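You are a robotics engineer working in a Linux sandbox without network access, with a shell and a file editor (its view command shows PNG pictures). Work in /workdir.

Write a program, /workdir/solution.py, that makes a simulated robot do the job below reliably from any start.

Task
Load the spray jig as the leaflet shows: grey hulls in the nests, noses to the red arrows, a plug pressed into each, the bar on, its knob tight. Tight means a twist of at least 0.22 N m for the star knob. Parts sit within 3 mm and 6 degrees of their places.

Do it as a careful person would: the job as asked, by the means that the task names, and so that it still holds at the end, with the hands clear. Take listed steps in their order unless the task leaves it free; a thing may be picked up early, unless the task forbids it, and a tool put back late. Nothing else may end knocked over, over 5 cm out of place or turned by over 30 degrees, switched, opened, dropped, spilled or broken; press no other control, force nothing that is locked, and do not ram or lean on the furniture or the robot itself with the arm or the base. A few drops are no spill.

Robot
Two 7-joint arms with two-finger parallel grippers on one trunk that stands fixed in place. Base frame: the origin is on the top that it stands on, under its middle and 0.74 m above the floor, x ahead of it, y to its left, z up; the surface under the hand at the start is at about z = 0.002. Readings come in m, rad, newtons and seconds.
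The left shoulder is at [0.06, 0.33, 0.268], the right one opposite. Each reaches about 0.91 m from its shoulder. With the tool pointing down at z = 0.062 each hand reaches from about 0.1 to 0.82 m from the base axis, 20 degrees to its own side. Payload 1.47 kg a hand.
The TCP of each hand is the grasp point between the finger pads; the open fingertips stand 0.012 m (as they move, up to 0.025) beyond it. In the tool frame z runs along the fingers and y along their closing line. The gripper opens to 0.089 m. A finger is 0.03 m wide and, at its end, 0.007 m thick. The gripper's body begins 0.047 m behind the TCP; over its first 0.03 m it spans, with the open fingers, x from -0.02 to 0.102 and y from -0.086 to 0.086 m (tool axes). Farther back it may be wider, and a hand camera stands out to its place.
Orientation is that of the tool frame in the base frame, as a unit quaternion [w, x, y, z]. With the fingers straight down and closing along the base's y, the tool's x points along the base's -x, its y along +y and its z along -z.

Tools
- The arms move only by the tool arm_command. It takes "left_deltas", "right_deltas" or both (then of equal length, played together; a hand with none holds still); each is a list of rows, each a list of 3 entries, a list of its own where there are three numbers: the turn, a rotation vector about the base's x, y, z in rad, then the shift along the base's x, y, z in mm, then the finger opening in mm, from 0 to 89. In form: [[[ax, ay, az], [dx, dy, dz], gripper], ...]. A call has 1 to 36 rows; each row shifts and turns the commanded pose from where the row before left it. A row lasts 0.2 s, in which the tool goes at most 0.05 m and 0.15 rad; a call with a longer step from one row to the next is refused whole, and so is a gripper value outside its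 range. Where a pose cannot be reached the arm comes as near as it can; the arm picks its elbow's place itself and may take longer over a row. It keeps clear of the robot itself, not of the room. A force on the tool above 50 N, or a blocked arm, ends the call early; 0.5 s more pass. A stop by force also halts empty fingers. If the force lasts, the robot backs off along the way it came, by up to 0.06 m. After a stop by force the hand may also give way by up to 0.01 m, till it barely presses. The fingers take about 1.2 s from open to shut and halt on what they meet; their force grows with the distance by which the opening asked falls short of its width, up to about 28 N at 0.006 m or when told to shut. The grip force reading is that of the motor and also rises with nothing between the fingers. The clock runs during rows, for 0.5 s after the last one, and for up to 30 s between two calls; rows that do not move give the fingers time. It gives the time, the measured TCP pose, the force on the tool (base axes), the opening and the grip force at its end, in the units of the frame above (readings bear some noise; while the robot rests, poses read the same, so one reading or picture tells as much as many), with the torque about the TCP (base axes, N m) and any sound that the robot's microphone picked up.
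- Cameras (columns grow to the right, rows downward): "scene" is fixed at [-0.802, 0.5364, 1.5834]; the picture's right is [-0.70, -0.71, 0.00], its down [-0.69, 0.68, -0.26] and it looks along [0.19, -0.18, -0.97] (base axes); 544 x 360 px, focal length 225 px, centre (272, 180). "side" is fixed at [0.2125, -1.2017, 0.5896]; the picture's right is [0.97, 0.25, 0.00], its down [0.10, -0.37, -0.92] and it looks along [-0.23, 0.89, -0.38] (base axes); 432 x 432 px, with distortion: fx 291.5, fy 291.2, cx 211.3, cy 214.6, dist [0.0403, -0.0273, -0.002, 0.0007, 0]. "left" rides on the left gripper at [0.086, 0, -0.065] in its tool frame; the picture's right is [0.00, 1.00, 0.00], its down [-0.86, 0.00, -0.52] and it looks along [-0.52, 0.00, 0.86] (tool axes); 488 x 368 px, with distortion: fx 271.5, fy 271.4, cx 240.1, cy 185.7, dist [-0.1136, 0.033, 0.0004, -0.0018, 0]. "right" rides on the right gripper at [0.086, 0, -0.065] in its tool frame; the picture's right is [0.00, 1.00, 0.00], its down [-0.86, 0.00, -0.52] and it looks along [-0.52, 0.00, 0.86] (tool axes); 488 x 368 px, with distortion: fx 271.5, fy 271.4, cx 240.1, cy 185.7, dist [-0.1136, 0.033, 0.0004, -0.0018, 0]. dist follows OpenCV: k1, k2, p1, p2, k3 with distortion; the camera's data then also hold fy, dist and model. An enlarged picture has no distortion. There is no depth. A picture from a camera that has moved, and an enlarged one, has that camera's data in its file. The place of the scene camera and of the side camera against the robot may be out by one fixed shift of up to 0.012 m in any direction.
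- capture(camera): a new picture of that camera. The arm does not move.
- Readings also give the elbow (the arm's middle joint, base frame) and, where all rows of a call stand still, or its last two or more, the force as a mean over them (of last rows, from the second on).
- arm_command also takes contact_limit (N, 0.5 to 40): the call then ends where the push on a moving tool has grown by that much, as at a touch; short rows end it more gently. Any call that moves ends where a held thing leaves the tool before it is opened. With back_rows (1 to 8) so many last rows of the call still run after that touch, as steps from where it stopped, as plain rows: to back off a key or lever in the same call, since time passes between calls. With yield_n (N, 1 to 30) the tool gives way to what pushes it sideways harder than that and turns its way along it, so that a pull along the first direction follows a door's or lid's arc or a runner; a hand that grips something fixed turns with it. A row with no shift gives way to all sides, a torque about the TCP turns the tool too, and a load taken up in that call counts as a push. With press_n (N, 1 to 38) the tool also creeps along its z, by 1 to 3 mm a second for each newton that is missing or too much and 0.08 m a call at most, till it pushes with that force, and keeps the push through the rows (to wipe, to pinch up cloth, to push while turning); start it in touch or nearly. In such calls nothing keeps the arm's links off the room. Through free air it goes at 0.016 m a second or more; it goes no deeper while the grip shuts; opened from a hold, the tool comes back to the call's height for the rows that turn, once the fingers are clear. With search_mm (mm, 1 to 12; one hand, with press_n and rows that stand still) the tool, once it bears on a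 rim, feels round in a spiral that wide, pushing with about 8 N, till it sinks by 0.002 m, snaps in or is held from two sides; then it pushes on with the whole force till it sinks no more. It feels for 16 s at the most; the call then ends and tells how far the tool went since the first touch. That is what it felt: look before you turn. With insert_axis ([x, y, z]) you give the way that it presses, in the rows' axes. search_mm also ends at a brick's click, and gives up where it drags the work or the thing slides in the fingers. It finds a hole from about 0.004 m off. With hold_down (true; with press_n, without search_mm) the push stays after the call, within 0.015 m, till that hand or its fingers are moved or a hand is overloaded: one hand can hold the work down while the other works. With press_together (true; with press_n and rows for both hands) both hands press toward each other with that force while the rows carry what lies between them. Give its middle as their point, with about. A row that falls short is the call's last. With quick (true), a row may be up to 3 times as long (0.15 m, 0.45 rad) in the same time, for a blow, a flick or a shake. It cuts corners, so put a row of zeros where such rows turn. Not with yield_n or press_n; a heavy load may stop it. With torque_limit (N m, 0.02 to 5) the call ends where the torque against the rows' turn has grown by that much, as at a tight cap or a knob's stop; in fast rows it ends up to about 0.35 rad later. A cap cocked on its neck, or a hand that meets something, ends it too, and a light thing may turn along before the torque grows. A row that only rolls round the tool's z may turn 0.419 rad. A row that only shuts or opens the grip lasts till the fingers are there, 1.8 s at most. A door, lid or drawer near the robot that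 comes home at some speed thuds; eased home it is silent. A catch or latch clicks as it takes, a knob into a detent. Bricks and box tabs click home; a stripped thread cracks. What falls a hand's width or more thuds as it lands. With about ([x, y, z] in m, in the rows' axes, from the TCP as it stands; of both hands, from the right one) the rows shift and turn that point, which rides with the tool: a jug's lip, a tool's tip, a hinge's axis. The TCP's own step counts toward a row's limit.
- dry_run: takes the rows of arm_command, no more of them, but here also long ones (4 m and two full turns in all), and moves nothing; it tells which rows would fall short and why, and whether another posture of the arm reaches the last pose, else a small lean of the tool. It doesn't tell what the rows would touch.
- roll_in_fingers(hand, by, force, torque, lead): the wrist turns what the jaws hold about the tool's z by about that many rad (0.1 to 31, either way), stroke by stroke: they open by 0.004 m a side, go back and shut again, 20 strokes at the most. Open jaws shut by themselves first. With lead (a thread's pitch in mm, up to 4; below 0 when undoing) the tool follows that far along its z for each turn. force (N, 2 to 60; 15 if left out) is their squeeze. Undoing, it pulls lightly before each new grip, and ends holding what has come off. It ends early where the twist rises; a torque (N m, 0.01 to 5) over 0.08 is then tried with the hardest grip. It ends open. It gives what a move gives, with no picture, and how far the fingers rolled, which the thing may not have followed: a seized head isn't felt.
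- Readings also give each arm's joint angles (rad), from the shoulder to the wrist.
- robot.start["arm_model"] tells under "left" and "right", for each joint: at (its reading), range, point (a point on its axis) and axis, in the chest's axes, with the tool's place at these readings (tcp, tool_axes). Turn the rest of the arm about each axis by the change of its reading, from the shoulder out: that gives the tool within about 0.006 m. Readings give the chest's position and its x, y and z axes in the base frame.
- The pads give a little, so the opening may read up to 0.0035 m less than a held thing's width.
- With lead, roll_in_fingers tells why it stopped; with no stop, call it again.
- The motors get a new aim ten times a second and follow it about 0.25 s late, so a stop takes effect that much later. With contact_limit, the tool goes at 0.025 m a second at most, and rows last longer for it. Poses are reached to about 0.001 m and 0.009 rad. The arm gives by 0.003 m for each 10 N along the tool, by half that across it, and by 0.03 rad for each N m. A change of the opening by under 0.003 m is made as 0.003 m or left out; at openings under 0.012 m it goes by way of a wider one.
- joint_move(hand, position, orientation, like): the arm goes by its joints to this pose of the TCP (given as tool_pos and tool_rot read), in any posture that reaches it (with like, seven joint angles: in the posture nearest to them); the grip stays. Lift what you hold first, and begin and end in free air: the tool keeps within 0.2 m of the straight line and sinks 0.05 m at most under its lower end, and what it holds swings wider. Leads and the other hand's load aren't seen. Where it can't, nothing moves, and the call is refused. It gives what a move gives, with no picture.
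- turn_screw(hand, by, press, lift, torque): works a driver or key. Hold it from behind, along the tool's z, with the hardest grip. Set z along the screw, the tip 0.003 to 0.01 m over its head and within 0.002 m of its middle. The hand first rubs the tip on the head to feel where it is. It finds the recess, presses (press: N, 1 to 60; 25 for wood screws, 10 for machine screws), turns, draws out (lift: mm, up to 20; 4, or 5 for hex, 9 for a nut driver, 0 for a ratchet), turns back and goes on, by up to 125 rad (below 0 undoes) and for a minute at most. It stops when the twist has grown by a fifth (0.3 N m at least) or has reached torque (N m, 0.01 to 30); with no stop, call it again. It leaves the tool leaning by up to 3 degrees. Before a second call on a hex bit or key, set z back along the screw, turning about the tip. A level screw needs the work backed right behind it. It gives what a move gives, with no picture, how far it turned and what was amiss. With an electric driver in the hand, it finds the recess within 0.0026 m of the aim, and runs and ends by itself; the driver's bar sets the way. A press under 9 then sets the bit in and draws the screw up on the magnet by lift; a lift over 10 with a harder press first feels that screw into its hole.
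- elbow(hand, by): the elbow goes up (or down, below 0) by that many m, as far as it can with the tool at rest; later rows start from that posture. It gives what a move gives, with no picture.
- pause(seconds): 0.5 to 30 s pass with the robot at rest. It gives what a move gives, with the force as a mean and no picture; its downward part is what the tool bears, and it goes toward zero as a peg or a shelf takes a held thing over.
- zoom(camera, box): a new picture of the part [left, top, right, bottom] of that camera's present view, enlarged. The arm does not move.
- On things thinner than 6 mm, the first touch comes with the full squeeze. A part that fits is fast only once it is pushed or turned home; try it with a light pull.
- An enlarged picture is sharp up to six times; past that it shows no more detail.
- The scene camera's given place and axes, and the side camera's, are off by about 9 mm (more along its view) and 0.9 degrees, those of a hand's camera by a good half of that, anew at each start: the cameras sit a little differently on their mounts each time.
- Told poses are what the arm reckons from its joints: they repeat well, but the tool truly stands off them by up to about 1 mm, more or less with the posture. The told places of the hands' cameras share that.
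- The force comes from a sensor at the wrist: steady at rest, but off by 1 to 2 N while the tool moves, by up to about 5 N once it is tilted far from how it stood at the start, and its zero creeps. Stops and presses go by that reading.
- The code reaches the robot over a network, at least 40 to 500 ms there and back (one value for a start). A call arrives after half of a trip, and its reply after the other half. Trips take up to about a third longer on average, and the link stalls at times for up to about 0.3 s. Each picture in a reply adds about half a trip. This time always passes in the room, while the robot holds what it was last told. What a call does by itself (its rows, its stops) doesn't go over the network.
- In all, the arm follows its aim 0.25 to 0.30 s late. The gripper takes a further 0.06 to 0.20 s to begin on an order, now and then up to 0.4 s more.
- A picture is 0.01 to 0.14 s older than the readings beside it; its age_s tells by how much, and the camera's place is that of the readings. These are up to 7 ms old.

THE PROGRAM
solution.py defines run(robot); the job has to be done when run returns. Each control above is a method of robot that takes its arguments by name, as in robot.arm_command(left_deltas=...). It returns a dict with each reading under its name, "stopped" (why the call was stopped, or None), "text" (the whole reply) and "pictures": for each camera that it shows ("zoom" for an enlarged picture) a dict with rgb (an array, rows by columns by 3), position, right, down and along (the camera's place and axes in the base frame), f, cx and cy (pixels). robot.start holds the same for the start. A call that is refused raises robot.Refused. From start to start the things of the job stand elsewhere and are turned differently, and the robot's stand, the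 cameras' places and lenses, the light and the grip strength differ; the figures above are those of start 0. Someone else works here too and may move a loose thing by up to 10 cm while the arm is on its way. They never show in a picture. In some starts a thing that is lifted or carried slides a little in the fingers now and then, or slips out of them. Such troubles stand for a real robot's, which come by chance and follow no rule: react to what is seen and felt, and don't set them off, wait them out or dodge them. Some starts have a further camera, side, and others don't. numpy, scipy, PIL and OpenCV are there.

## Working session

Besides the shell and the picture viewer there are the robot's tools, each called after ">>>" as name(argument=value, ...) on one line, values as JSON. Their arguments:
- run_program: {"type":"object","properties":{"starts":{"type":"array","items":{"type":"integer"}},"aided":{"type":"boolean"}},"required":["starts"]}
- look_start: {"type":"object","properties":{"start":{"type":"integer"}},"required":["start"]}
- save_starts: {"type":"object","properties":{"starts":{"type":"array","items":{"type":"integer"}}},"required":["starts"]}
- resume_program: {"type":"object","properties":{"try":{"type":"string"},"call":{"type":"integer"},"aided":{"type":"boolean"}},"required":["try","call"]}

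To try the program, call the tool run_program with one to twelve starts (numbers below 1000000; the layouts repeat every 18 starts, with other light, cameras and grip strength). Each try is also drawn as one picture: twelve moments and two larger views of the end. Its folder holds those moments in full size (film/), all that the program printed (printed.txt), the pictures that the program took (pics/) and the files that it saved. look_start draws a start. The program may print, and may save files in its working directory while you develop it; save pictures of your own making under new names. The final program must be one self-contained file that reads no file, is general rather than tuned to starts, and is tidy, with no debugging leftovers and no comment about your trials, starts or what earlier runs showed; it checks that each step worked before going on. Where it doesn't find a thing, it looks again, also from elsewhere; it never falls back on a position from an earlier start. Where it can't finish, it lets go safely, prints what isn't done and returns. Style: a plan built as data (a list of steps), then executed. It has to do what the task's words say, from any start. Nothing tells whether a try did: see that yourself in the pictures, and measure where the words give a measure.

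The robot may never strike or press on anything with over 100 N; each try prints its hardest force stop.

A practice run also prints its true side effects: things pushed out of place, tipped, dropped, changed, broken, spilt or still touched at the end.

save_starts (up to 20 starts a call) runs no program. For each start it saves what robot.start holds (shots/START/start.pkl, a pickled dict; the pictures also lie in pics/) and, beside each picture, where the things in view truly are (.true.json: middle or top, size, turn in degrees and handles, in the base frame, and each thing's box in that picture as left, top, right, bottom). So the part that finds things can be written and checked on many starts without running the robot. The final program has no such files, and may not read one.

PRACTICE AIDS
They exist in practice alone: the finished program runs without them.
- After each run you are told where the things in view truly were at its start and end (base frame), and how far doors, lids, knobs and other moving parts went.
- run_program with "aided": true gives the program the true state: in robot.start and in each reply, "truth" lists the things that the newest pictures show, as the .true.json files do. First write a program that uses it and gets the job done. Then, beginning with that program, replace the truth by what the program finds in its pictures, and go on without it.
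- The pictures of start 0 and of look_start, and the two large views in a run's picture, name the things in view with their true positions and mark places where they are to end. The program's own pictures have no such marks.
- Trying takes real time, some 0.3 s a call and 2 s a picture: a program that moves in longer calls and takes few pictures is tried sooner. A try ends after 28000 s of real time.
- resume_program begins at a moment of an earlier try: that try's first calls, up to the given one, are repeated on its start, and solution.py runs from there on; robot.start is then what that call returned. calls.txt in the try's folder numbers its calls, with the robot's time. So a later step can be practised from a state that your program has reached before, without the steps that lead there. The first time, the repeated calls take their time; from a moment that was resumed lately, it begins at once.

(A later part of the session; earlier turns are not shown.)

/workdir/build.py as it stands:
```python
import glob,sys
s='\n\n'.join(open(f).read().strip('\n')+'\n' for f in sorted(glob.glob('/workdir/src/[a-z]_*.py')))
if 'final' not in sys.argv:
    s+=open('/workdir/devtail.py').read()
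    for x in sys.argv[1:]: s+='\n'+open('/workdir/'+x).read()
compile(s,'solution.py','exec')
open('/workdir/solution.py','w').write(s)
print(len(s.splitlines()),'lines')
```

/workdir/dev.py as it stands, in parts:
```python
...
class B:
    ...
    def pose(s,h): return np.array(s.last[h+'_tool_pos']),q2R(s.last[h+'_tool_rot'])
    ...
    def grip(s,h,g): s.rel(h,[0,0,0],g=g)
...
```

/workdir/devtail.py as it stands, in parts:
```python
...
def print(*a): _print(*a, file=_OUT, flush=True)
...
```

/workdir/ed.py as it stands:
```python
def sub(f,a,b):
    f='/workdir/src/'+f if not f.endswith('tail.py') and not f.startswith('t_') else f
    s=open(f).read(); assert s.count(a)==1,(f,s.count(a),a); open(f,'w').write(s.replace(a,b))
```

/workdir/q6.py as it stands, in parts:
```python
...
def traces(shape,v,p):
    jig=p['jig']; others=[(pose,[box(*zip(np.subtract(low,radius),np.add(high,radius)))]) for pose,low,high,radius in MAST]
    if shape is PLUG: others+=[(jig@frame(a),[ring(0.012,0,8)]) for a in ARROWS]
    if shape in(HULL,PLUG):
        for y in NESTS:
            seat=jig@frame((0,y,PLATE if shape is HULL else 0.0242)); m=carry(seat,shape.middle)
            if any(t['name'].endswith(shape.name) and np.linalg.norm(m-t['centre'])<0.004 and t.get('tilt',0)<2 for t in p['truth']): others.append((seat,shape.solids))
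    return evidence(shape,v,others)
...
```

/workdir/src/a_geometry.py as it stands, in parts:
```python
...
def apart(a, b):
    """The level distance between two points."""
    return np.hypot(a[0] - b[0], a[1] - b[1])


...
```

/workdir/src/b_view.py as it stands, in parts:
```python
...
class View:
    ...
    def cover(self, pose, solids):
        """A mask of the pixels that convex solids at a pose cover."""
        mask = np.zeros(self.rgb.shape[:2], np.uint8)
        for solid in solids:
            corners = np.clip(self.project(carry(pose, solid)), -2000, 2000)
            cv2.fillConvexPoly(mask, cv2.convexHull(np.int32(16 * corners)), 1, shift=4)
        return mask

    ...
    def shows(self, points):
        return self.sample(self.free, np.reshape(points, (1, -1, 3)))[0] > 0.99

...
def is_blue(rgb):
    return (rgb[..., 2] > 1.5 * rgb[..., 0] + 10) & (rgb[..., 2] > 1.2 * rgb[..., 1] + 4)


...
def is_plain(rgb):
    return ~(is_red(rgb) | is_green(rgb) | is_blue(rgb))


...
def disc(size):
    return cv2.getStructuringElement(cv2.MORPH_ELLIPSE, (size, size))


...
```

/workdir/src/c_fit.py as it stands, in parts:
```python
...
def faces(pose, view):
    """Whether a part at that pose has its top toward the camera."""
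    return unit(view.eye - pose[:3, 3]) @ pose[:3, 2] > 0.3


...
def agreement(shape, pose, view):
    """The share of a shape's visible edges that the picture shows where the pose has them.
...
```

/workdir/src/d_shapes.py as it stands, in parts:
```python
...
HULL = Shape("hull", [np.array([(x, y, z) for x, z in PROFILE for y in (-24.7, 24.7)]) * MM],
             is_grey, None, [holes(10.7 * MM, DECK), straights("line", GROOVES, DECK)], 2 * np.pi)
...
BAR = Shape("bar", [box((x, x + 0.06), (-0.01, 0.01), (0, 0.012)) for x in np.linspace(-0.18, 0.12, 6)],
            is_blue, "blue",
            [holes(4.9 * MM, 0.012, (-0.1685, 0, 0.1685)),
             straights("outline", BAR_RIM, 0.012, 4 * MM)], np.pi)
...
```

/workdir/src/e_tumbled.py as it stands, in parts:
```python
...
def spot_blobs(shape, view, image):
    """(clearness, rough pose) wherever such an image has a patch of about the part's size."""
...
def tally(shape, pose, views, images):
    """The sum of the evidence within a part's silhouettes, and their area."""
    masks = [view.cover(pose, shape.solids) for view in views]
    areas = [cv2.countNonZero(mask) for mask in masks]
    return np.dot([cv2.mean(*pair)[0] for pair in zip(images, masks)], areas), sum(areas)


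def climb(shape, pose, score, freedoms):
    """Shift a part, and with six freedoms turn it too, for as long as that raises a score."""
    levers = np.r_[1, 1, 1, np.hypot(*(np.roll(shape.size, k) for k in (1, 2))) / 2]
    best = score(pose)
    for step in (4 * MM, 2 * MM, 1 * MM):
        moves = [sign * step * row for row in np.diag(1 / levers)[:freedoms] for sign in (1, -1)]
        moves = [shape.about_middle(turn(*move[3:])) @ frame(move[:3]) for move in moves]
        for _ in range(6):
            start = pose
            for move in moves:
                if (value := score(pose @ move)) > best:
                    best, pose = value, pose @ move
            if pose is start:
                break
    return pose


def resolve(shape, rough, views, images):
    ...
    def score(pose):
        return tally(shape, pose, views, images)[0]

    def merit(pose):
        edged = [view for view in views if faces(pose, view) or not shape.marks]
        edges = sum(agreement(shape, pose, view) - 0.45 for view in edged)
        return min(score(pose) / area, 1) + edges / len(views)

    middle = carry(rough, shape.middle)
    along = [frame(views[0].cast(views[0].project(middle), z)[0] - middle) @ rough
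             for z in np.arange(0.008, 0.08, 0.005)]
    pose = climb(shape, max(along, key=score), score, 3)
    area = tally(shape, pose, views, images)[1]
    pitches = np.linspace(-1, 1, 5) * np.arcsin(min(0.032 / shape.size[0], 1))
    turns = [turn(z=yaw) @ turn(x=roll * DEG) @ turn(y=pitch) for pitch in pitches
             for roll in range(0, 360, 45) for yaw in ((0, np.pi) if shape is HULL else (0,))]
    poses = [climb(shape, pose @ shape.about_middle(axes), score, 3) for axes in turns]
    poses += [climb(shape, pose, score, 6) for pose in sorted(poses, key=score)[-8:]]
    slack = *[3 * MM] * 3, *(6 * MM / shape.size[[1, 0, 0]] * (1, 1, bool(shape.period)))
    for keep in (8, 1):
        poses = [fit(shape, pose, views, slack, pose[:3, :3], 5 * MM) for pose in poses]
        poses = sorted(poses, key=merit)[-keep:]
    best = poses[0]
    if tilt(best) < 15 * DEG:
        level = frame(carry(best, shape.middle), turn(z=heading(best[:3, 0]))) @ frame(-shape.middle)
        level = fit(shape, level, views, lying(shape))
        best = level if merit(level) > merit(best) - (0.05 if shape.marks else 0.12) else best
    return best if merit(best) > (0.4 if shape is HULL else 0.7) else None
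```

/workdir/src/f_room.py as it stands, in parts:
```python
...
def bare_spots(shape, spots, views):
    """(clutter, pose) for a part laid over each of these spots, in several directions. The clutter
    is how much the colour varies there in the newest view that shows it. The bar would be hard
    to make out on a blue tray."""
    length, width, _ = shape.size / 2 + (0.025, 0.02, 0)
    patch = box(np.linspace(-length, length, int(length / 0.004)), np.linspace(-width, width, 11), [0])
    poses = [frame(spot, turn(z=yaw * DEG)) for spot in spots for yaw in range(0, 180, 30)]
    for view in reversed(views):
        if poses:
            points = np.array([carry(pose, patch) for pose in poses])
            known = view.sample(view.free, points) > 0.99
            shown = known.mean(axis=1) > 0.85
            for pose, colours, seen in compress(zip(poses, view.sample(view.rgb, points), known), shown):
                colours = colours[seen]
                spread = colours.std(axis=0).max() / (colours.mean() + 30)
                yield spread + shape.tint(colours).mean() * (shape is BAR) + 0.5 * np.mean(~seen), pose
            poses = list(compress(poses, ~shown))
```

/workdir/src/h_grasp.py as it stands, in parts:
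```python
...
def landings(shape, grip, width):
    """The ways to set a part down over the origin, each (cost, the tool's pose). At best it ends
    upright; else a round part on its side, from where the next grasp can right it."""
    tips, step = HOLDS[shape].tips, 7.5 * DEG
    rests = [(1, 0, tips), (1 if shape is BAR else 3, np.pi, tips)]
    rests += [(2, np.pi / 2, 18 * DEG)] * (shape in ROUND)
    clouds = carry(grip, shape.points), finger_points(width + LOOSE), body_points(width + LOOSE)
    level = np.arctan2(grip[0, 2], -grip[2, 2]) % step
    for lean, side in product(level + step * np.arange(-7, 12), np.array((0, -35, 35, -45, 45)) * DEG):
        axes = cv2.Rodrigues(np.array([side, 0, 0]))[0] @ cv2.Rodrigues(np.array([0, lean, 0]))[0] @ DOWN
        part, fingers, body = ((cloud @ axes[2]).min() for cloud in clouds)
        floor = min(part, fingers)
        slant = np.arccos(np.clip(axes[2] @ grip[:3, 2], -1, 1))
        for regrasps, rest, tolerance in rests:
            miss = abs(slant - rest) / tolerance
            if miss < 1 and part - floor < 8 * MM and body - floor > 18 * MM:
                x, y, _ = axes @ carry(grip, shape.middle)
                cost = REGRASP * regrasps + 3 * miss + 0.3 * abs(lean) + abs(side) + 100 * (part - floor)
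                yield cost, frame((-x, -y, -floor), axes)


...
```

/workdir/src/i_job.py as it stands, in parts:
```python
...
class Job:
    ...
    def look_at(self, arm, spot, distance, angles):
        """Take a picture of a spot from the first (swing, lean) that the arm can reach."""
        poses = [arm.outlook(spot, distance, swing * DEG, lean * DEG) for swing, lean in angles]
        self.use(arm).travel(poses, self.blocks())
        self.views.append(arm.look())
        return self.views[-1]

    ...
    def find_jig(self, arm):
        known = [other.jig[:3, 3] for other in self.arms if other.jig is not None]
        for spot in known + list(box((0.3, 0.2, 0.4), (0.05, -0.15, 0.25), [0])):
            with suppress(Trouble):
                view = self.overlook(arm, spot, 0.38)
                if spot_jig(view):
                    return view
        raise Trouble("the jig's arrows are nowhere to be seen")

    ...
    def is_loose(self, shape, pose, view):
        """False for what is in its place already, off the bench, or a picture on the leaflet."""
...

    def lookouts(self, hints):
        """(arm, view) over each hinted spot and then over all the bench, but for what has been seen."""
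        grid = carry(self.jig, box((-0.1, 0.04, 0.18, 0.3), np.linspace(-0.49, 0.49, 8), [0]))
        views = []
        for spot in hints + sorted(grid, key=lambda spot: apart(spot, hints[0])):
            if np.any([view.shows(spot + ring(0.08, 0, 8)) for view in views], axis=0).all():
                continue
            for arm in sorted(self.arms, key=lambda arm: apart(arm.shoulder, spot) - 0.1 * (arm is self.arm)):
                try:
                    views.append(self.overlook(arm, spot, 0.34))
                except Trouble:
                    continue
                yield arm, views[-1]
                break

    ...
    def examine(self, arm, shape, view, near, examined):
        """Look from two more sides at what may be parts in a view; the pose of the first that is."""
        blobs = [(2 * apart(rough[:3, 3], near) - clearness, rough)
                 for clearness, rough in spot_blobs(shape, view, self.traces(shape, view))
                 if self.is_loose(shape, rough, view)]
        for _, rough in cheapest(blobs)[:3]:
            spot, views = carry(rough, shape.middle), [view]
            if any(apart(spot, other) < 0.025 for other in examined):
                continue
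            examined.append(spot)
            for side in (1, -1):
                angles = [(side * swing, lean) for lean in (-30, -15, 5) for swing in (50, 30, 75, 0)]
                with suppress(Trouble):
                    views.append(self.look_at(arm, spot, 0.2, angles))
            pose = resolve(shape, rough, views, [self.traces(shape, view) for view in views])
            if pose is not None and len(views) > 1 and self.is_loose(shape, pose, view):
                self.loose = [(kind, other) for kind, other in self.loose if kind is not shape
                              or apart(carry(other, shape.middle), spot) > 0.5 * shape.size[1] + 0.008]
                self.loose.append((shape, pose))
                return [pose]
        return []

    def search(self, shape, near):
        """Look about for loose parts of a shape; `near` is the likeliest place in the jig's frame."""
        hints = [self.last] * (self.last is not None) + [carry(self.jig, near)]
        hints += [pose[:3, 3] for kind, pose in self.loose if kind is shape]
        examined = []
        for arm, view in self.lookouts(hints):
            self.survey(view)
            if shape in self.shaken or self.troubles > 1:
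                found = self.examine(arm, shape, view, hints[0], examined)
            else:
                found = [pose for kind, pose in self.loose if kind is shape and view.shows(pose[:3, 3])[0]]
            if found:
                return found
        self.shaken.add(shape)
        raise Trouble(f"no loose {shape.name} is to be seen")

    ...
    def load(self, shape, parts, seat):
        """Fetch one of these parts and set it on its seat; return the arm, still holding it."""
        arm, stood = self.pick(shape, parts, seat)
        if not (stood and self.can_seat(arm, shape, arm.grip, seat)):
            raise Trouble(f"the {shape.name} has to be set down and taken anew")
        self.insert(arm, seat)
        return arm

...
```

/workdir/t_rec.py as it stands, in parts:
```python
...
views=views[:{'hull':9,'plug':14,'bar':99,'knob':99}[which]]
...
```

View /workdir/a.png

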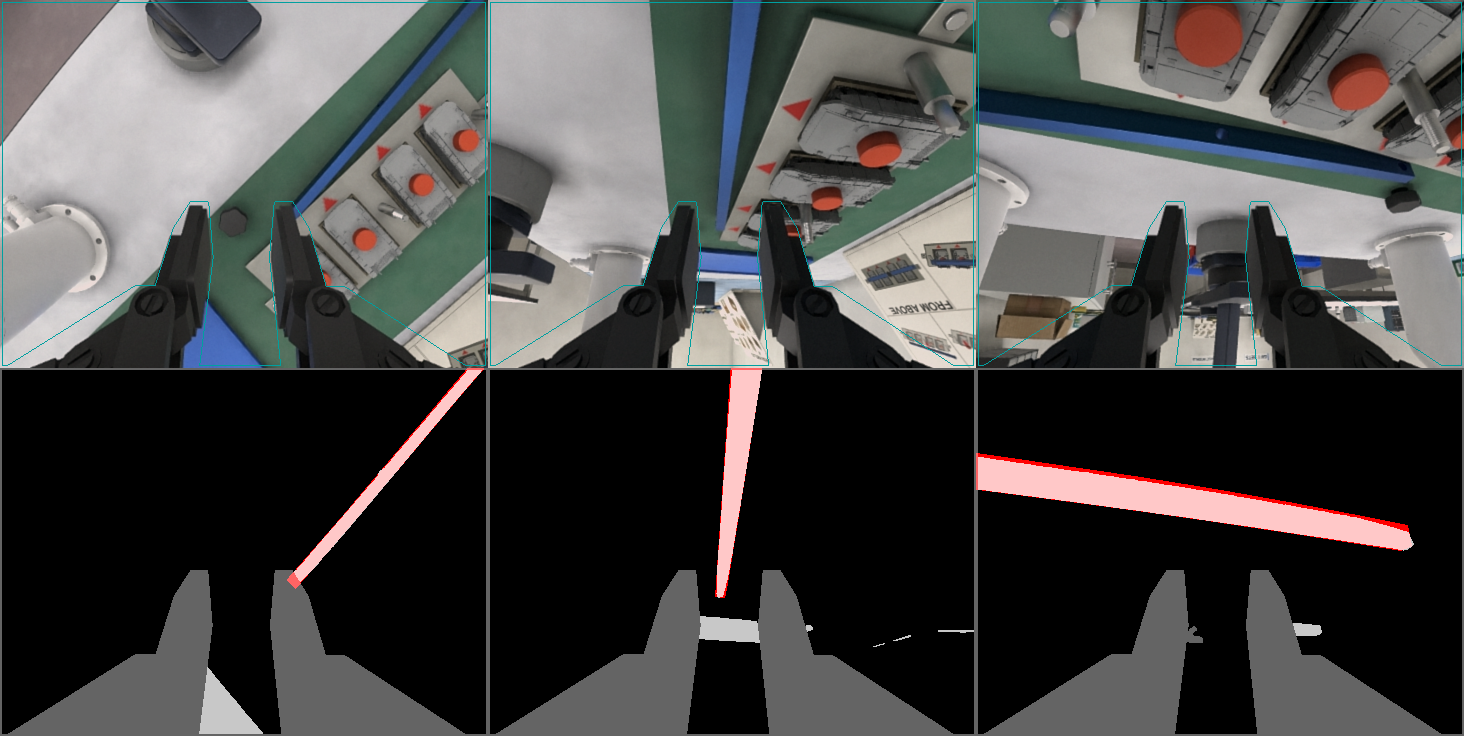

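```bash
cd /workdir && python3 - <<'EOF'
from ed import sub
sub('e_tumbled.py','''def climb(shape''','''def spill(shape, pose, views, images):
    """The mean evidence in a band round a part's silhouettes; -1 if it stands out clearly."""
    masks = [view.cover(pose, shape.solids) for view in views]
    bands = [cv2.dilate(mask, disc(17)) > cv2.dilate(mask, disc(7)) for mask in masks]
    around = np.concatenate([image[band] for image, band in zip(images, bands)])
    return around.sum() / max(np.count_nonzero(around), 1)


def climb(shape''')
sub('e_tumbled.py','''    def merit(pose):
        edged = [view for view in views if faces(pose, view) or not shape.marks]
        edges = sum(agreement(shape, pose, view) - 0.45 for view in edged)
        return min(score(pose) / area, 1) + edges / len(views)
''','''    def edges(pose):
        edged = [view for view in views if faces(pose, view) or not shape.marks]
        return sum(agreement(shape, pose, view) - 0.45 for view in edged) / len(views)

    def merit(pose):
        return min(score(pose) / area, 1) + edges(pose)
''')
sub('e_tumbled.py','''for pose in sorted(poses, key=score)[-8:]]
''','''for pose in sorted(poses, key=score)[-8:]] + [rough]
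''')
sub('e_tumbled.py','''    return best if merit(best) > (0.4 if shape is HULL else 0.7) else None''','''    hits, area = tally(shape, best, views, images)
    proof = hits / max(area, 1) + edges(best) - max(0, spill(shape, best, views, images) + 0.3)
    return best if proof > (0.5 if shape.marks else 0.7) else None''')
sub('e_tumbled.py',"    area = tally(shape, pose, views, images)[1]\n","    area = max(tally(shape, pose, views, images)[1], 1)\n")
sub('i_job.py','''        blobs = [(2 * apart(rough[:3, 3], near) - clearness, rough)
                 for clearness, rough in spot_blobs(shape, view, self.traces(shape, view))
                 if self.is_loose(shape, rough, view)]
''','''        blobs = [(2, pose) for pose in self.in_view(shape, view)]
        blobs += spot_blobs(shape, view, self.traces(shape, view))
        blobs = [(2 * apart(rough[:3, 3], near) - clearness, rough) for clearness, rough in blobs
                 if self.is_loose(shape, rough, view)]
''')
sub('i_job.py','''                found = [pose for kind, pose in self.loose if kind is shape and view.shows(pose[:3, 3])[0]]
''','''                found = self.in_view(shape, view)
''')
sub('i_job.py','''    def lookouts(self, hints):''','''    def in_view(self, shape, view):
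        return [pose for kind, pose in self.loose if kind is shape and view.shows(pose[:3, 3])[0]]

    def lookouts(self, hints):''')
sub('f_room.py','''is how much the colour varies there in the newest view that shows it. The bar would be hard
    to make out on a blue tray."""''','''is how much the colour varies there in the newest view that shows it, and how hard the part
    would be to make out: the mat is best, and the trays do for all but the bar."""''')
sub('f_room.py','''                yield spread + shape.tint(colours).mean() * (shape is BAR) + 0.5 * np.mean(~seen), pose
''','''                hiding = 0.5 * is_plain(colours).mean() + is_blue(colours).mean() * (shape is BAR)
                yield spread + hiding + 0.5 * np.mean(~seen), pose
''')
sub('h_grasp.py','''    level = np.arctan2(grip[0, 2], -grip[2, 2]) % step
''','''    rising = grip[:3, 1 if abs(grip[1, 2]) > 0.7 else 2]
    level = np.arctan2(rising[0], -rising[2]) % step
''')
sub('h_grasp.py','''        for regrasps, rest, tolerance in rests:
            miss = abs(slant - rest) / tolerance
''','''        if shape is BAR and abs(axes[2] @ grip[:3, 0]) > 0.04:
            continue
        for regrasps, rest, tolerance in rests:
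            miss = abs(slant - rest) / tolerance
''')
EOF
python3 q6.py hull 033_start6 033_start7 | cut -c1-90; python3 q6.py bar 033_start4| cut -c1-90; python3 q6.py plugknob 033_start3 033_start5 033_start7| cut -c1-90; cat t_rec.py | head -60
```

```text
033_start6 [13, 14, 15] hull err 1 tilt 7 7 fill 0.95 band -0.35
033_start6 [20, 21, 22] hull err 2 tilt 0 0 fill 0.88 band -0.69
033_start6 [33, 34, 35] hull err 1 tilt 0 0 fill 0.91 band -1.0
033_start6 [43, 44, 45] hull err 2 tilt 0 0 fill 0.85 band -0.96
033_start6 [53, 54, 55] hull None [ 145. -321.   18.] 161
033_start6 [53, 56, 57] hull None [ 219. -137.   18.] 95
033_start6 [58, 61, 62] hull None [ 219. -133.   18.] 96
033_start6 [63, 64, 65] hull None [ 143. -327.   18.] 167
033_start6 [74, 75, 76] hull None [ 134. -292.   18.] 131
033_start6 [81, 82, 83] hull None [ 214. -137.   18.] 90
033_start6 [89, 90, 91] hull None [ 166. -128.   18.] 51
033_start6 [94, 95, 96] hull None [ 164. -129.   18.] 48
033_start6 [99, 100, 101] hull None [ 181. -141.   18.] 58
033_start6 [103, 104, 105] hull None [ 192. -118.   18.] 77
033_start6 [106, 107, 108] hull None [ 165. -125.   18.] 51
033_start7 [13, 14, 15] hull err 33 tilt 168 0 fill 0.83 band -0.03
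033_start7 [20, 21, 22] hull err 1 tilt 0 0 fill 0.95 band 0.13
033_start7 [24, 25, 26] hull err 10 tilt 0 0 fill 0.88 band 0.22
033_start7 [28, 29, 30] hull None [ 189. -114.   18.] 24
033_start7 [33, 34, 35] hull err 1 tilt 1 0 fill 0.94 band -0.2
033_start7 [40, 41, 42] hull err 1 tilt 0 0 fill 0.99 band 0.51
033_start7 [50, 51, 52] hull err 1 tilt 0 0 fill 0.9 band -1.0
033_start7 [60, 61, 62] hull err 2 tilt 0 0 fill 0.89 band -0.75
033_start7 [70, 71, 72] hull err 2 tilt 0 0 fill 0.9 band -0.95
033_start4 [117, 118, 119] bar err 3 tilt 95 90 fill 0.81 band -0.99
033_start4 [121, 122, 123] bar err 2 tilt 85 90 fill 0.82 band -1.0
033_start4 [128, 129] bar err 1 tilt 93 90 fill 0.79 band -1.0
033_start4 [136, 137, 138] bar err 4 tilt 100 90 fill 0.75 band -0.85
033_start4 [140, 141, 142] bar err 109 tilt 90 90 fill 0.81 band -0.46
033_start4 [143, 144, 145] bar err 2 tilt 96 90 fill 0.78 band -1.0
033_start4 [150, 151, 152] bar err 11 tilt 124 90 fill 0.77 band -0.78
033_start4 [164, 165, 166] bar err 15 tilt 125 90 fill 0.77 band -0.76
033_start4 [168, 169, 170] bar err 108 tilt 90 90 fill 0.8 band -0.47
noblob
033_start4 [202, 203, 204] bar err 71 tilt 110 90 fill 0.75 band -0.65
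033_start4 [210, 211, 212] bar err 8 tilt 100 90 fill 0.75 band -0.81
033_start4 [306, 307, 308] bar err 50 tilt 115 90 fill 0.75 band -0.71
033_start3 [77, 78, 79] plug err 1 tilt 88 90 fill 0.71 band -1.0
033_start3 [84, 85, 86] plug err 1 tilt 0 0 fill 0.74 band -1.0
033_start3 [114, 115, 116] knob err 1 tilt 176 177 fill 0.87 band -0.99
033_start3 [121, 122, 123] knob err 1 tilt 91 90 fill 0.7 band -1.0
033_start3 [128, 129, 130] knob err 1 tilt 0 0 fill 0.89 band -0.76
033_start5 [72, 73, 74] plug err 1 tilt 180 180 fill 0.84 band -1.0
033_start5 [79, 80, 81] plug err 2 tilt 84 90 fill 0.72 band -1.0
033_start5 [86, 87, 88] plug err 1 tilt 0 0 fill 0.75 band -1.0
033_start5 [95, 96, 97] plug err 1 tilt 0 0 fill 0.74 band -1.0
033_start5 [104, 105, 106] plug err 1 tilt 0 0 fill 0.76 band -1.0
033_start5 [113, 114, 115] plug err 1 tilt 0 0 fill 0.74 band -1.0
033_start5 [141, 142, 143] knob err 1 tilt 176 180 fill 0.54 band -1.0
033_start5 [148, 149, 150] knob err 1 tilt 51 51 fill 0.71 band -1.0
033_start5 [155, 156, 157] knob err 1 tilt 0 0 fill 0.74 band -1.0
033_start7 [99, 100, 101] plug err 1 tilt 177 180 fill 0.84 band -1.0
033_start7 [106, 107, 108] plug err 1 tilt 91 90 fill 0.66 band -1.0
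033_start7 [113, 114, 115] plug err 1 tilt 0 0 fill 0.72 band -1.0
033_start7 [122, 123, 124] plug err 0 tilt 0 0 fill 0.66 band -1.0
033_start7 [148, 149, 150] knob err 0 tilt 50 51 fill 0.74 band -1.0
exec(open('t_plan.py').read().split("def play")[0])
import io,contextlib
which=sys.argv[1]; N=int(sys.argv[2]); sh={s.name:s for s in SPOTTERS}[which]
L=LOG('027'); views=[mkview(p) for p in L if 'look_at' in p['tag']]
views=views[:{'hull':9,'plug':14,'bar':99,'knob':99}[which]]
for v,p in zip(views,[p for p in L if 'look_at' in p['tag']]):
    v.remount([q for q in L if q['cam']==p['cam']][-1]['camera'])
S=pickle.load(open('shots/1/start.pkl','rb')); rng=np.random.default_rng(1)
with contextlib.redirect_stdout(io.StringIO()): parts,jig=layout(1)
order=[HULL,PLUG,BAR,KNOB]; seats={HULL:[frame((0,y,PLATE)) for y in NESTS],PLUG:[frame((0,y,0.0256)) for y in NESTS],BAR:[frame((0,0,0.043),turn(z=np.pi/2))],KNOB:[frame((0,0,0.062))]}
def rest(axes,xy,z=0.003):
    p=frame((0,0,0),axes)@frame(-sh.middle); return frame((*xy,z-carry(p,sh.points)[:,2].min()))@p
def settle(p):
    t=tilt(p); m=carry(p,sh.middle); tips=HOLDS[sh].tips
    if t<=tips or (sh is BAR and t>np.pi-tips): return rest(turn(z=heading(p[:3,0]) if abs(p[2,0])<0.95 else heading(p[:3,1])-np.pi/2),m[:2])
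    if t>np.pi-tips: return rest(turn(z=heading(p[:3,0]))@turn(x=np.pi),m[:2])
    return rest(turn(z=heading(p[:3,2]))@turn(y=np.pi/2)@turn(z=rng.uniform(0,6) if sh is PLUG else 0),m[:2])
for n in range(N):
    R=Fake(S); job=Job(R); job.use(job.arms[1]); job.jig=jig; job.views=views
    for a in job.arms: a.jig=jig
    job.use(job.arms[0])
    k=order.index(sh); job.seated=[(s,q) for s in order[:k] for q in seats[s]]
    job.loose=[p for p in parts if order.index(p[0])>k or (p[0] is sh and k<2 and rng.random()<0.6)]
    while True:
        kind=rng.choice({'hull':['inv','side','roll','pitch'],'plug':['inv','lie','lie','tilt'],'knob':['inv','lie','tilt'],'bar':['side','roll']}[which])
        ax={'inv':turn(x=np.pi),'side':turn(x=np.pi/2),'roll':turn(x=rng.uniform(0.1,0.6)),'pitch':turn(y=rng.uniform(-0.5,0.5)),'lie':turn(y=np.pi/2)@turn(z=rng.uniform(0,6)*(sh is PLUG)),'tilt':turn(y=rng.uniform(0.2,1.0))@turn(z=rng.uniform(0,6))}[kind]
        part=rest(turn(z=rng.uniform(0,6.28))@ax,(rng.uniform(0.14,0.5),rng.uniform(-0.45,0.45)))
        if clearances(carry(part,sh.cloud),job.blocks()).min()>0.002: break
    out=[f"{kind} {(carry(part,sh.middle)[:2]*1000).round()}"]; seat=seats[sh][n%len(seats[sh])]
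    for step in range(6):
        t=time.process_time(); st='choose'
        try:
            job.loose.append((sh,part))
            arm,own,g=job.choose(sh,[part],seat); st='travel'; t1=time.process_time()-t
            job.use(arm).set_fingers(g.opening); arm.travel([raised(g.tool,0.035,g.back)],job.blocks()); arm.follow(g.tool); arm.set_fingers(g.width)
            job.loose=[o for o in job.loose if o[1] is not own]; arm.held,arm.grip=sh,centred(sh,np.linalg.inv(g.tool)@own); arm.rise()
            lean=np.degrees(np.arctan2(g.tool[2,0],-g.tool[2,2]))
            if upright(part) and job.can_seat(arm,sh,arm.grip,seat): out.append(f'SEAT {arm.name[0]}'); break
            st='aside'; t=time.process_time()
            def sd(arm,tool):
                global landed,ltool; landed=tool@arm.grip; ltool=tool; job.used.append(carry(landed,sh.middle)); arm.follow(tool); arm.held=None; arm.rise()
            job.set_down=sd; job.put_aside(arm); part=settle(landed)
            out.append(f"{arm.name[0]} c{g.cost:.1f} lean{lean:.0f}>{np.degrees(np.arctan2(ltool[2,0],-ltool[2,2])):.0f}/{np.degrees(np.arcsin(ltool[2,1])):.0f} tilt{tilt(landed)/DEG:.0f} at{(part[:2,3]*100).round()} ({t1:.0f}+{time.process_time()-t:.0f}s)")
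        except Trouble as e: out.append(f'FAIL {st} {e}'); break
    print(' | '.join(out),R.log or '')
```

```bash
cd /workdir && python3 - <<'EOF'
from ed import sub
sub('i_job.py','''                with suppress(Trouble):
                    views.append(self.look_at(arm, spot, 0.2, angles))
''','''                end = spot + rough[:3, 0] * 0.1 * side * (shape is BAR)
                with suppress(Trouble):
                    views.append(self.look_at(arm, end, 0.2, angles))
''')
EOF
(python3 t_rec.py bar 8 > o1.txt 2>&1 &) ; python3 t_rec.py hull 8 | cut -c1-200; sleep 20; cut -c1-200 o1.txt
```

```text
side [234. 225.] | r c6.7 lean0>-7/45 tilt45 at[20. -9.] (1+1s) | SEAT r 
side [217. 125.] | l c6.7 lean0>0/-45 tilt45 at[44. 25.] (1+1s) | SEAT l 
side [438. 347.] | l c6.7 lean0>0/45 tilt45 at[40. 27.] (1+1s) | SEAT l 
pitch [204. -93.] | r c4.2 lean0>-19/0 tilt0 at[ 29. -23.] (1+1s) | SEAT r 
side [233. 237.] | l c7.4 lean-22>0/45 tilt45 at[43. 25.] (1+1s) | SEAT l 
inv [ 146. -177.] | r c8.4 lean-32>80/0 tilt68 at[17. 13.] (1+1s) | SEAT l 
pitch [196.   9.] | l c4.2 lean0>-18/0 tilt0 at[44. 24.] (1+1s) | SEAT l 
side [ 356. -216.] | r c6.7 lean0>-7/45 tilt45 at[20. -9.] (1+1s) | SEAT r 
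roll [216. 298.] | r c7.5 lean0>0/0 tilt2 at[19.  1.] (0+2s) | SEAT r 
roll [ 228. -219.] | r c7.9 lean-22>-22/0 tilt1 at[21. -1.] (0+2s) | SEAT r 
roll [ 180. -267.] | r c8.7 lean45>45/0 tilt1 at[21. -1.] (1+2s) | SEAT r 
side [425. 233.] | l c8.3 lean0>0/-45 tilt135 at[21.  7.] (0+2s) | SEAT l 
roll [188.   5.] | l c7.5 lean0>0/0 tilt2 at[19. -1.] (0+2s) | SEAT l 
roll [280. 427.] | l c5.8 lean32>32/0 tilt0 at[21.  1.] (0+2s) | SEAT l 
roll [212. 439.] | l c7.9 lean-22>-22/0 tilt1 at[21.  1.] (0+2s) | SEAT l 
roll [318. 424.] | l c4.8 lean0>0/0 tilt0 at[21.  1.] (0+2s) | SEAT l 
```

```bash
cd /workdir && python3 build.py x_drop.py && cat > R <<'EOF'
#!/bin/bash
# recoveries of a run
for d in runs/$1*; do echo "== $d $(tail -1 $d/dev.txt | cut -c5-)"; grep -E "^(DROP|Not done|CRASH)|^[a-z].*: |RESOLVE|SETDOWN" $d/dev.txt | grep -v "^Done" | python3 -c "
import sys,re
out=[]
for l in sys.stdin:
    l=l.strip()
    if l.startswith('RESOLVE'):
        if 'None' in l.split('|')[0]: out.append('None'); continue
        m=re.search(r'tilt (\d+) \| true \[(.*?)\] yaw \S+ tilt (\S+) err \[(.*?)\]',l)
        if not m: out.append('R?'); continue
        e=max(abs(float(x)) for x in m[4].split()[:2])
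        if m[1]!='0' or m[3]!='0' or e>3: out.append(f'R{m[1]}/{m[3]}'+(f' e{e:.0f}' if e>3 else ''))
    elif l.startswith('SETDOWN'): out.append('set'+re.search(r'tilt (\d+)',l)[1]+'@'+','.join(str(round(float(x)/10)) for x in re.search(r'\[(.*?)\]',l)[1].split()[:2]))
    elif l.startswith('DROP'): out.append('\n  '+' '.join(l.split()[:3]))
    elif 'taken anew' in l: pass
    else: out.append('<'+l.split(': ',1)[-1].replace('the ','')[:38]+'>' if not l.startswith('Not') else l)
print(' '.join(out)[:${N:-900}])
"; done
EOF
chmod +x R; ./R 033_start7
```

```text
1799 lines
== runs/033_start7  real 1055s cpu 80s robot 1017s calls 500 pics 164

  DROP hull 0.4 <hull slipped out of fingers> R170/0 e23 set68@15,-16 R0/0 e8 <hull is not where it was seen> R0/0 e8 <hull is not where it was seen> R159/0 e12 <left hand met something on its way dow> set8@17,16 
  DROP plug 1.0 <plug slipped out of fingers> R175/180 set90@38,42 R91/90 set8@41,37 
  DROP knob 0.4 <knob slipped out of fingers> R50/51 set0@39,41
```

>>> run_program(starts=[8,9,10,11,12,13], aided=true)

```text
start 8: the program ran to its end; ended at 697 s after 372 calls; force stops 0; side effects: none; picture: runs/034_start8/film.png
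truly, at the start (base frame, m): primed hull middle [0.473, 0.425, 0.017], turned -72.0 degrees; primed hull middle [0.497, 0.346, 0.017], turned -77.0 degrees; primed hull middle [0.432, -0.316, 0.017], turned 85.0 degrees; primed hull middle [0.421, -0.397, 0.017], turned -99.0 degrees; clamp bar middle [0.48, -0.011, 0.008], turned -94.0 degrees; masking plug middle [0.358, 0.391, 0.015], turned -74.0 degrees; masking plug middle [0.382, 0.312, 0.015], turned -74.0 degrees; masking plug middle [0.313, -0.3, 0.015], turned -97.0 degrees; masking plug middle [0.302, -0.381, 0.015], turned -97.0 degrees; star knob middle [0.159, -0.034, 0.011], turned 150.0 degrees; blue kitting tray middle [0.382, -0.35, 0.007], turned -97.0 degrees; blue kitting tray middle [0.442, 0.373, 0.007], turned -74.0 degrees; leaflet middle [0.639, -0.009, 0.133], turned -90.0 degrees
truly, at the end (base frame, m): primed hull middle [0.369, 0.057, 0.021], turned -90.0 degrees; primed hull middle [0.369, 0.131, 0.021], turned -90.0 degrees; primed hull middle [0.369, -0.037, 0.021], turned -90.0 degrees; primed hull middle [0.366, -0.111, 0.021], turned -90.0 degrees; clamp bar middle [0.365, 0.009, 0.048], turned -90.0 degrees; masking plug middle [0.365, 0.057, 0.033], turned -104.0 degrees; masking plug middle [0.365, 0.131, 0.033], turned -26.0 degrees; masking plug middle [0.365, -0.037, 0.033], turned -68.0 degrees; masking plug middle [0.362, -0.111, 0.033], turned -68.0 degrees; star knob middle [0.365, 0.01, 0.065], turned 27.0 degrees; blue kitting tray middle [0.382, -0.35, 0.007], turned -97.0 degrees; blue kitting tray middle [0.443, 0.373, 0.007], turned -74.0 degrees; shipping label middle [0.259, -0.71, 0.075], turned -90.0 degrees; label feeder middle [0.285, -0.71, 0.038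], turned -90.0 degrees; green model box middle [0.074, -0.67, 0.021], turned -2.0 degrees
 END real 709s cpu 33s robot 697s calls 372 pics 118

start 9: the program ran to its end; ended at 898 s after 425 calls; force stops 0; side effects: none; picture: runs/034_start9/film.png
truly, at the start (base frame, m): primed hull middle [0.321, 0.483, 0.017], turned -77.0 degrees; primed hull middle [0.336, 0.403, 0.017], turned -82.0 degrees; primed hull middle [0.479, -0.179, 0.017], turned 92.0 degrees; primed hull middle [0.479, -0.261, 0.017], turned -92.0 degrees; clamp bar middle [0.478, 0.139, 0.008], turned -89.0 degrees; masking plug middle [0.203, 0.461, 0.015], turned -79.0 degrees; masking plug middle [0.219, 0.38, 0.015], turned -79.0 degrees; masking plug middle [0.359, -0.18, 0.015], turned -90.0 degrees; masking plug middle [0.359, -0.262, 0.015], turned -90.0 degrees; star knob middle [0.108, -0.02, 0.011], turned 122.0 degrees; blue kitting tray middle [0.285, 0.434, 0.007], turned -79.0 degrees; leaflet middle [0.638, 0.142, 0.133], turned -89.0 degrees; blue kitting tray middle [0.434, -0.22, 0.007], turned -90.0 degrees
truly, at the end (base frame, m): primed hull middle [0.369, 0.23, 0.021], turned -90.0 degrees; primed hull middle [0.369, 0.156, 0.021], turned -90.0 degrees; primed hull middle [0.369, 0.064, 0.021], turned -90.0 degrees; primed hull middle [0.369, -0.011, 0.021], turned -90.0 degrees; clamp bar middle [0.365, 0.109, 0.048], turned -90.0 degrees; masking plug middle [0.365, 0.156, 0.033], turned -139.0 degrees; masking plug middle [0.365, 0.23, 0.033], turned -132.0 degrees; masking plug middle [0.365, -0.011, 0.033], turned -63.0 degrees; masking plug middle [0.365, 0.064, 0.033], turned -62.0 degrees; star knob middle [0.365, 0.11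, 0.065], turned -89.0 degrees; blue kitting tray middle [0.285, 0.435, 0.007], turned -79.0 degrees; blue kitting tray middle [0.434, -0.22, 0.007], turned -90.0 degrees; shipping label middle [0.259, -0.61, 0.075], turned -90.0 degrees; label feeder middle [0.285, -0.61, 0.038], turned -90.0 degrees; green model box middle [0.074, -0.57, 0.021], turned -2.0 degrees
 END real 855s cpu 55s robot 898s calls 425 pics 139

start 10: the program ran to its end; ended at 889 s after 451 calls; force stops 0; side effects: none; picture: runs/034_start10/film.png
truly, at the start (base frame, m): primed hull middle [0.387, 0.362, 0.017], turned -72.0 degrees; primed hull middle [0.409, 0.283, 0.017], turned -77.0 degrees; primed hull middle [0.352, -0.315, 0.017], turned 97.0 degrees; primed hull middle [0.359, -0.397, 0.017], turned -87.0 degrees; clamp bar middle [0.484, -0.023, 0.008], turned -92.0 degrees; masking plug middle [0.293, 0.25, 0.015], turned -74.0 degrees; masking plug middle [0.233, -0.325, 0.015], turned -85.0 degrees; masking plug middle [0.24, -0.407, 0.015], turned -85.0 degrees; star knob middle [0.239, 0.006, 0.012], turned 32.0 degrees; leaflet middle [0.642, -0.041, 0.133], turned -91.0 degrees; blue kitting tray middle [0.354, 0.31, 0.007], turned -74.0 degrees; blue kitting tray middle [0.311, -0.36, 0.007], turned -85.0 degrees
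truly, at the end (base frame, m): primed hull middle [0.369, 0.006, 0.021], turned -90.0 degrees; primed hull middle [0.369, 0.08, 0.021], turned -90.0 degrees; primed hull middle [0.369, -0.087, 0.021], turned -90.0 degrees; primed hull middle [0.369, -0.16, 0.021], turned -90.0 degrees; clamp bar middle [0.366, -0.04, 0.048], turned -90.0 degrees; masking plug middle [0.365, 0.006, 0.033], turned -137.0 degrees; masking plug middle [0.365, 0.08, 0.033], turned -93.0 degrees; masking plug middle [0.365, -0.087, 0.033], turned 108.0 degrees; masking plug middle [0.365, -0.16, 0.033], turned -25.0 degrees; star knob middle [0.365, -0.04, 0.065], turned -87.0 degrees; blue kitting tray middle [0.354, 0.31, 0.007], turned -74.0 degrees; blue kitting tray middle [0.311, -0.359, 0.007], turned -85.0 degrees; shipping label middle [0.259, -0.76, 0.075], turned -90.0 degrees; label feeder middle [0.285, -0.76, 0.038], turned -90.0 degrees; green model box middle [0.074, -0.72, 0.021], turned -2.0 degrees
 END real 834s cpu 58s robot 889s calls 451 pics 147

start 11: the program ran to its end; ended at 1048 s after 504 calls; force stops 0; side effects: none; picture: runs/034_start11/film.png
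truly, at the start (base frame, m): primed hull middle [0.336, 0.397, 0.017], turned -105.0 degrees; primed hull middle [0.313, 0.319, 0.017], turned -110.0 degrees; primed hull middle [0.445, -0.335, 0.017], turned 70.0 degrees; primed hull middle [0.415, -0.411, 0.017], turned -114.0 degrees; clamp bar middle [0.501, 0.068, 0.008], turned -95.0 degrees; masking plug middle [0.334, -0.29, 0.015], turned -112.0 degrees; masking plug middle [0.303, -0.366, 0.015], turned -112.0 degrees; star knob middle [0.179, -0.23, 0.011], turned 5.0 degrees; blue kitting tray middle [0.281, 0.371, 0.007], turned -107.0 degrees; leaflet middle [0.648, 0.01, 0.133], turned -90.0 degrees; blue kitting tray middle [0.388, -0.356, 0.007], turned -112.0 degrees
truly, at the end (base frame, m): primed hull middle [0.369, 0.131, 0.021], turned -90.0 degrees; primed hull middle [0.369, 0.056, 0.021], turned -90.0 degrees; primed hull middle [0.373, -0.036, 0.021], turned -90.0 degrees; primed hull middle [0.369, -0.111, 0.021], turned -90.0 degrees; clamp bar middle [0.366, 0.009, 0.048], turned -90.0 degrees; masking plug middle [0.368, -0.036, 0.033], turned -82.0 degrees; masking plug middle [0.365, -0.111, 0.033], turned -82.0 degrees; star knob middle [0.365, 0.01, 0.065], turned -29.0 degrees; blue kitting tray middle [0.388, -0.356, 0.007], turned -112.0 degrees; blue kitting tray middle [0.282, 0.37, 0.007], turned -107.0 degrees; shipping label middle [0.259, -0.71, 0.075], turned -90.0 degrees; label feeder middle [0.285, -0.71, 0.038], turned -90.0 degrees; green model box middle [0.074, -0.67, 0.021], turned -2.0 degrees
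 END real 1023s cpu 70s robot 1048s calls 504 pics 160

start 12: the program ran to its end; ended at 872 s after 464 calls; force stops 0; side effects: none; picture: runs/034_start12/film.png
truly, at the start (base frame, m): primed hull middle [0.353, 0.381, 0.017], turned -68.0 degrees; primed hull middle [0.382, 0.304, 0.017], turned -73.0 degrees; primed hull middle [0.334, -0.384, 0.017], turned 69.0 degrees; primed hull middle [0.303, -0.46, 0.017], turned -115.0 degrees; clamp bar middle [0.468, -0.057, 0.008], turned -90.0 degrees; masking plug middle [0.241, 0.339, 0.015], turned -70.0 degrees; masking plug middle [0.269, 0.262, 0.015], turned -70.0 degrees; masking plug middle [0.224, -0.338, 0.015], turned -113.0 degrees; masking plug middle [0.192, -0.413, 0.015], turned -113.0 degrees; star knob middle [0.21, -0.09, 0.011], turned -47.0 degrees; leaflet middle [0.637, -0.057, 0.133], turned -89.0 degrees; blue kitting tray middle [0.277, -0.404, 0.007], turned -113.0 degrees; blue kitting tray middle [0.325, 0.327, 0.007], turned -70.0 degrees
truly, at the end (base frame, m): primed hull middle [0.367, 0.007, 0.021], turned -90.0 degrees; primed hull middle [0.369, 0.079, 0.021], turned -90.0 degrees; primed hull middle [0.368, -0.087, 0.021], turned -90.0 degrees; primed hull middle [0.369, -0.16, 0.021], turned -90.0 degrees; clamp bar middle [0.364, -0.04, 0.048], turned -90.0 degrees; masking plug middle [0.365, -0.16, 0.033], turned -100.0 degrees; masking plug middle [0.364, -0.087, 0.033], turned -52.0 degrees; star knob middle [0.365, -0.04, 0.065], turned -149.0 degrees; blue kitting tray middle [0.326, 0.327, 0.007], turned -70.0 degrees; blue kitting tray middle [0.277, -0.405, 0.007], turned -113.0 degrees; shipping label middle [0.259,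 -0.76, 0.075], turned -90.0 degrees; label feeder middle [0.285, -0.76, 0.038], turned -90.0 degrees; green model box middle [0.074, -0.72, 0.021], turned -2.0 degrees
 END real 852s cpu 64s robot 872s calls 464 pics 151

start 13: the program ran to its end; ended at 2701 s after 1409 calls; force stops 0; side effects: none; picture: runs/034_start13/film.png
truly, at the start (base frame, m): primed hull middle [0.288, 0.566, 0.017], turned -69.0 degrees; primed hull middle [0.314, 0.488, 0.017], turned -74.0 degrees; primed hull middle [0.399, -0.154, 0.017], turned 96.0 degrees; primed hull middle [0.404, -0.236, 0.017], turned -88.0 degrees; clamp bar middle [0.491, 0.253, 0.008], turned -94.0 degrees; masking plug middle [0.201, 0.449, 0.015], turned -71.0 degrees; masking plug middle [0.279, -0.162, 0.015], turned -86.0 degrees; masking plug middle [0.284, -0.244, 0.015], turned -86.0 degrees; star knob middle [0.141, 0.087, 0.011], turned -145.0 degrees; blue kitting tray middle [0.259, 0.512, 0.007], turned -71.0 degrees; leaflet middle [0.642, 0.137, 0.133], turned -92.0 degrees; blue kitting tray middle [0.357, -0.198, 0.007], turned -86.0 degrees
truly, at the end (base frame, m): primed hull middle [0.369, 0.039, 0.021], turned -90.0 degrees; primed hull middle [0.369, 0.113, 0.021], turned -90.0 degrees; clamp bar middle [0.366, 0.159, 0.048], turned -90.0 degrees; masking plug middle [0.365, 0.113, 0.033], turned -57.0 degrees; masking plug middle [0.365, 0.039, 0.033], turned -56.0 degrees; star knob middle [0.33, 0.159, 0.026], turned -110.0 degrees; blue kitting tray middle [0.357, -0.198, 0.007], turned -86.0 degrees; blue kitting tray middle [0.259, 0.513, 0.007], turned -71.0 degrees; shipping label middle [0.259, -0.56, 0.075], turned -90.0 degrees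; label feeder middle [0.285, -0.56, 0.038], turned -90.0 degrees; green model box middle [0.074, -0.52, 0.021], turned -2.0 degrees
 END real 3023s cpu 808s robot 2700s calls 1409 pics 563
```

```bash
cd /workdir && ./R 034; cat > q8.py <<'EOF'
# how seated hulls drift
import pickle,glob,sys,numpy as np
for d in sorted(sum([glob.glob(f'runs/{a}*') for a in sys.argv[1:]],[])):
    L=pickle.load(open(d+'/log.pkl','rb')); jig=[p['jig'] for p in L if p['jig'] is not None][-1]
    sx=0.315 if jig[0,3]<0.34 else 0.365; sy=round(jig[1,3],2); last={}; out=[]
    for k,p in enumerate(L):
        for t in p.get('truth') or []:
            c=np.array(t['centre'])
            if t['name'].endswith('hull') and abs(c[2]-0.021)<0.0012 and abs(c[0]-sx-0.004)<0.01 and not t.get('tilt'):
                n=np.argmin(abs(np.array([0.12,0.046,-0.046,-0.12])+sy-c[1])); e=(round((c[0]-sx-0.004)*1000),round((c[1]-sy-[0.12,0.046,-0.046,-0.12][n])*1000))
                if n not in last or last[n][-1][0]!=e: last.setdefault(n,[]).append((e,k,p['tag'].split('<')[1]+'/'+str(p['held'])))
    for n,h in sorted(last.items()):
        if max(abs(h[-1][0][0]),abs(h[-1][0][1]))>=2: print(d[5:],n+1,h[-4:])
EOF
python3 q8.py 028 031 032 033 034
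```

```text
== runs/034_start10  real 834s cpu 58s robot 889s calls 451 pics 147

  DROP hull 1.0 <hull slipped out of fingers> 
  DROP plug 0.0 <plug slipped out of fingers> R164/162 set90@41,-39 R91/90 set7@34,-32 
  DROP knob 0.0 <knob slipped out of fingers> R175/180 set90@35,-39 R91/90 set0@41,-38
== runs/034_start11  real 1023s cpu 70s robot 1048s calls 504 pics 160

  DROP hull 1.0 <hull slipped out of fingers> R5/4 <hull slipped out of fingers> 
  DROP plug 0.0 <plug slipped out of fingers> R177/180 set105@36,36 R59/60 set0@48,39 <plug slipped out of fingers> 
  DROP bar 1.0 <bar slipped out of fingers> <left arm can't get there> 
  DROP knob 0.7 <knob slipped out of fingers> R175/180 set90@34,36 R92/90 set0@48,39 <knob slipped out of fingers>
== runs/034_start12  real 852s cpu 64s robot 872s calls 464 pics 151

  DROP hull 0.4 <hull slipped out of fingers> R6/6 set0@47,-38 
  DROP plug 0.4 <plug slipped out of fingers> R177/180 set90@40,33 R90/90 set8@34,30 
  DROP bar 1.0 <bar slipped out of fingers> R0/179 set0@49,-16 R0/180 
  DROP knob 0.0 <knob slipped out of fingers>
== runs/034_start13  real 3023s cpu 808s robot 2700s calls 1409 pics 563

  DROP hull 0.4 <hull slipped out of fingers> R12/12 set0@48,-3 
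  DROP plug 0.0 <plug slipped out of fingers> R176/180 set90@35,51 R90/90 set8@25,54 
  DROP knob 1.0 <knob slipped out of fingers> None None None None None None None None None None None None None <no loose knob is to be seen> None None None None None <no loose knob is to be seen> None None None None None None None None None None None None <no loose knob is to be seen> None None None None None None <no loose knob is to be seen> None None None None None None None None None None None None None None None <no loose knob is to be seen> None None None None None None None None None None None None None None None <no loose knob is to be seen> None None None None None None None None <no loose knob is to be seen> None None None None None None None None None <no loose knob is to be seen> None None None None None None None None None No
== runs/034_start8  real 709s cpu 33s robot 697s calls 372 pics 118

  DROP hull 0.4 <hull slipped out of fingers> 
  DROP plug 0.0 <plug slipped out of fingers> R179/180 set90@46,42 R89/90 set7@40,39 
  DROP knob 0.0 <knob slipped out of fingers>
== runs/034_start9  real 855s cpu 55s robot 898s calls 425 pics 139

  DROP hull 0.0 <hull slipped out of fingers> 
  DROP plug 1.0 <plug slipped out of fingers> R177/180 set90@35,50 R91/90 set8@37,45 
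  DROP bar 0.7 <bar slipped out of fingers> R0/1 
  DROP knob 0.4 <knob slipped out of fingers> R51/51 set0@36,-25
028_start26 1 [((-2, 0), 25, 'regard/hull')]
028_start28 4 [((0, -1), 59, 'look_at/None'), ((1, 0), 65, 'regard/plug'), ((2, 0), 79, 'regard/plug'), ((3, 0), 107, 'regard/plug')]
028_start31 1 [((0, 0), 24, 'regard/hull'), ((1, 0), 70, 'regard/plug'), ((2, -1), 71, 'look_at/None')]
028_start31 2 [((1, 0), 16, 'regard/hull'), ((2, -1), 63, 'regard/plug')]
028_start32 3 [((0, 0), 34, 'regard/hull'), ((2, 0), 51, 'look_at/None')]
028_start32 4 [((1, 0), 42, 'regard/hull'), ((2, 1), 61, 'look_at/None')]
028_start36 1 [((-1, 0), 24, 'regard/hull'), ((0, 1), 25, 'nest_hull/None'), ((1, 0), 77, 'regard/plug'), ((2, -1), 78, 'look_at/None')]
032_start38 4 [((-1, -1), 38, 'regard/hull'), ((-2, 1), 55, 'look_at/None')]
032_start41 2 [((-1, 0), 14, 'regard/hull'), ((-1, -1), 61, 'regard/plug'), ((-2, 1), 62, 'look_at/None')]
033_start2 4 [((-1, 0), 58, 'regard/hull'), ((-3, -1), 81, 'look_at/None')]
033_start6 1 [((-2, 0), 41, 'regard/hull')]
034_start11 3 [((0, 0), 43, 'regard/hull'), ((0, -1), 62, 'look_at/None'), ((3, -1), 115, 'look_at/None'), ((4, 0), 131, 'look_at/None')]
034_start12 2 [((-1, -1), 14, 'regard/hull'), ((-2, 1), 99, 'look_at/None')]
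034_start8 4 [((-1, 0), 45, 'regard/hull'), ((-3, -1), 61, 'look_at/None')]
```

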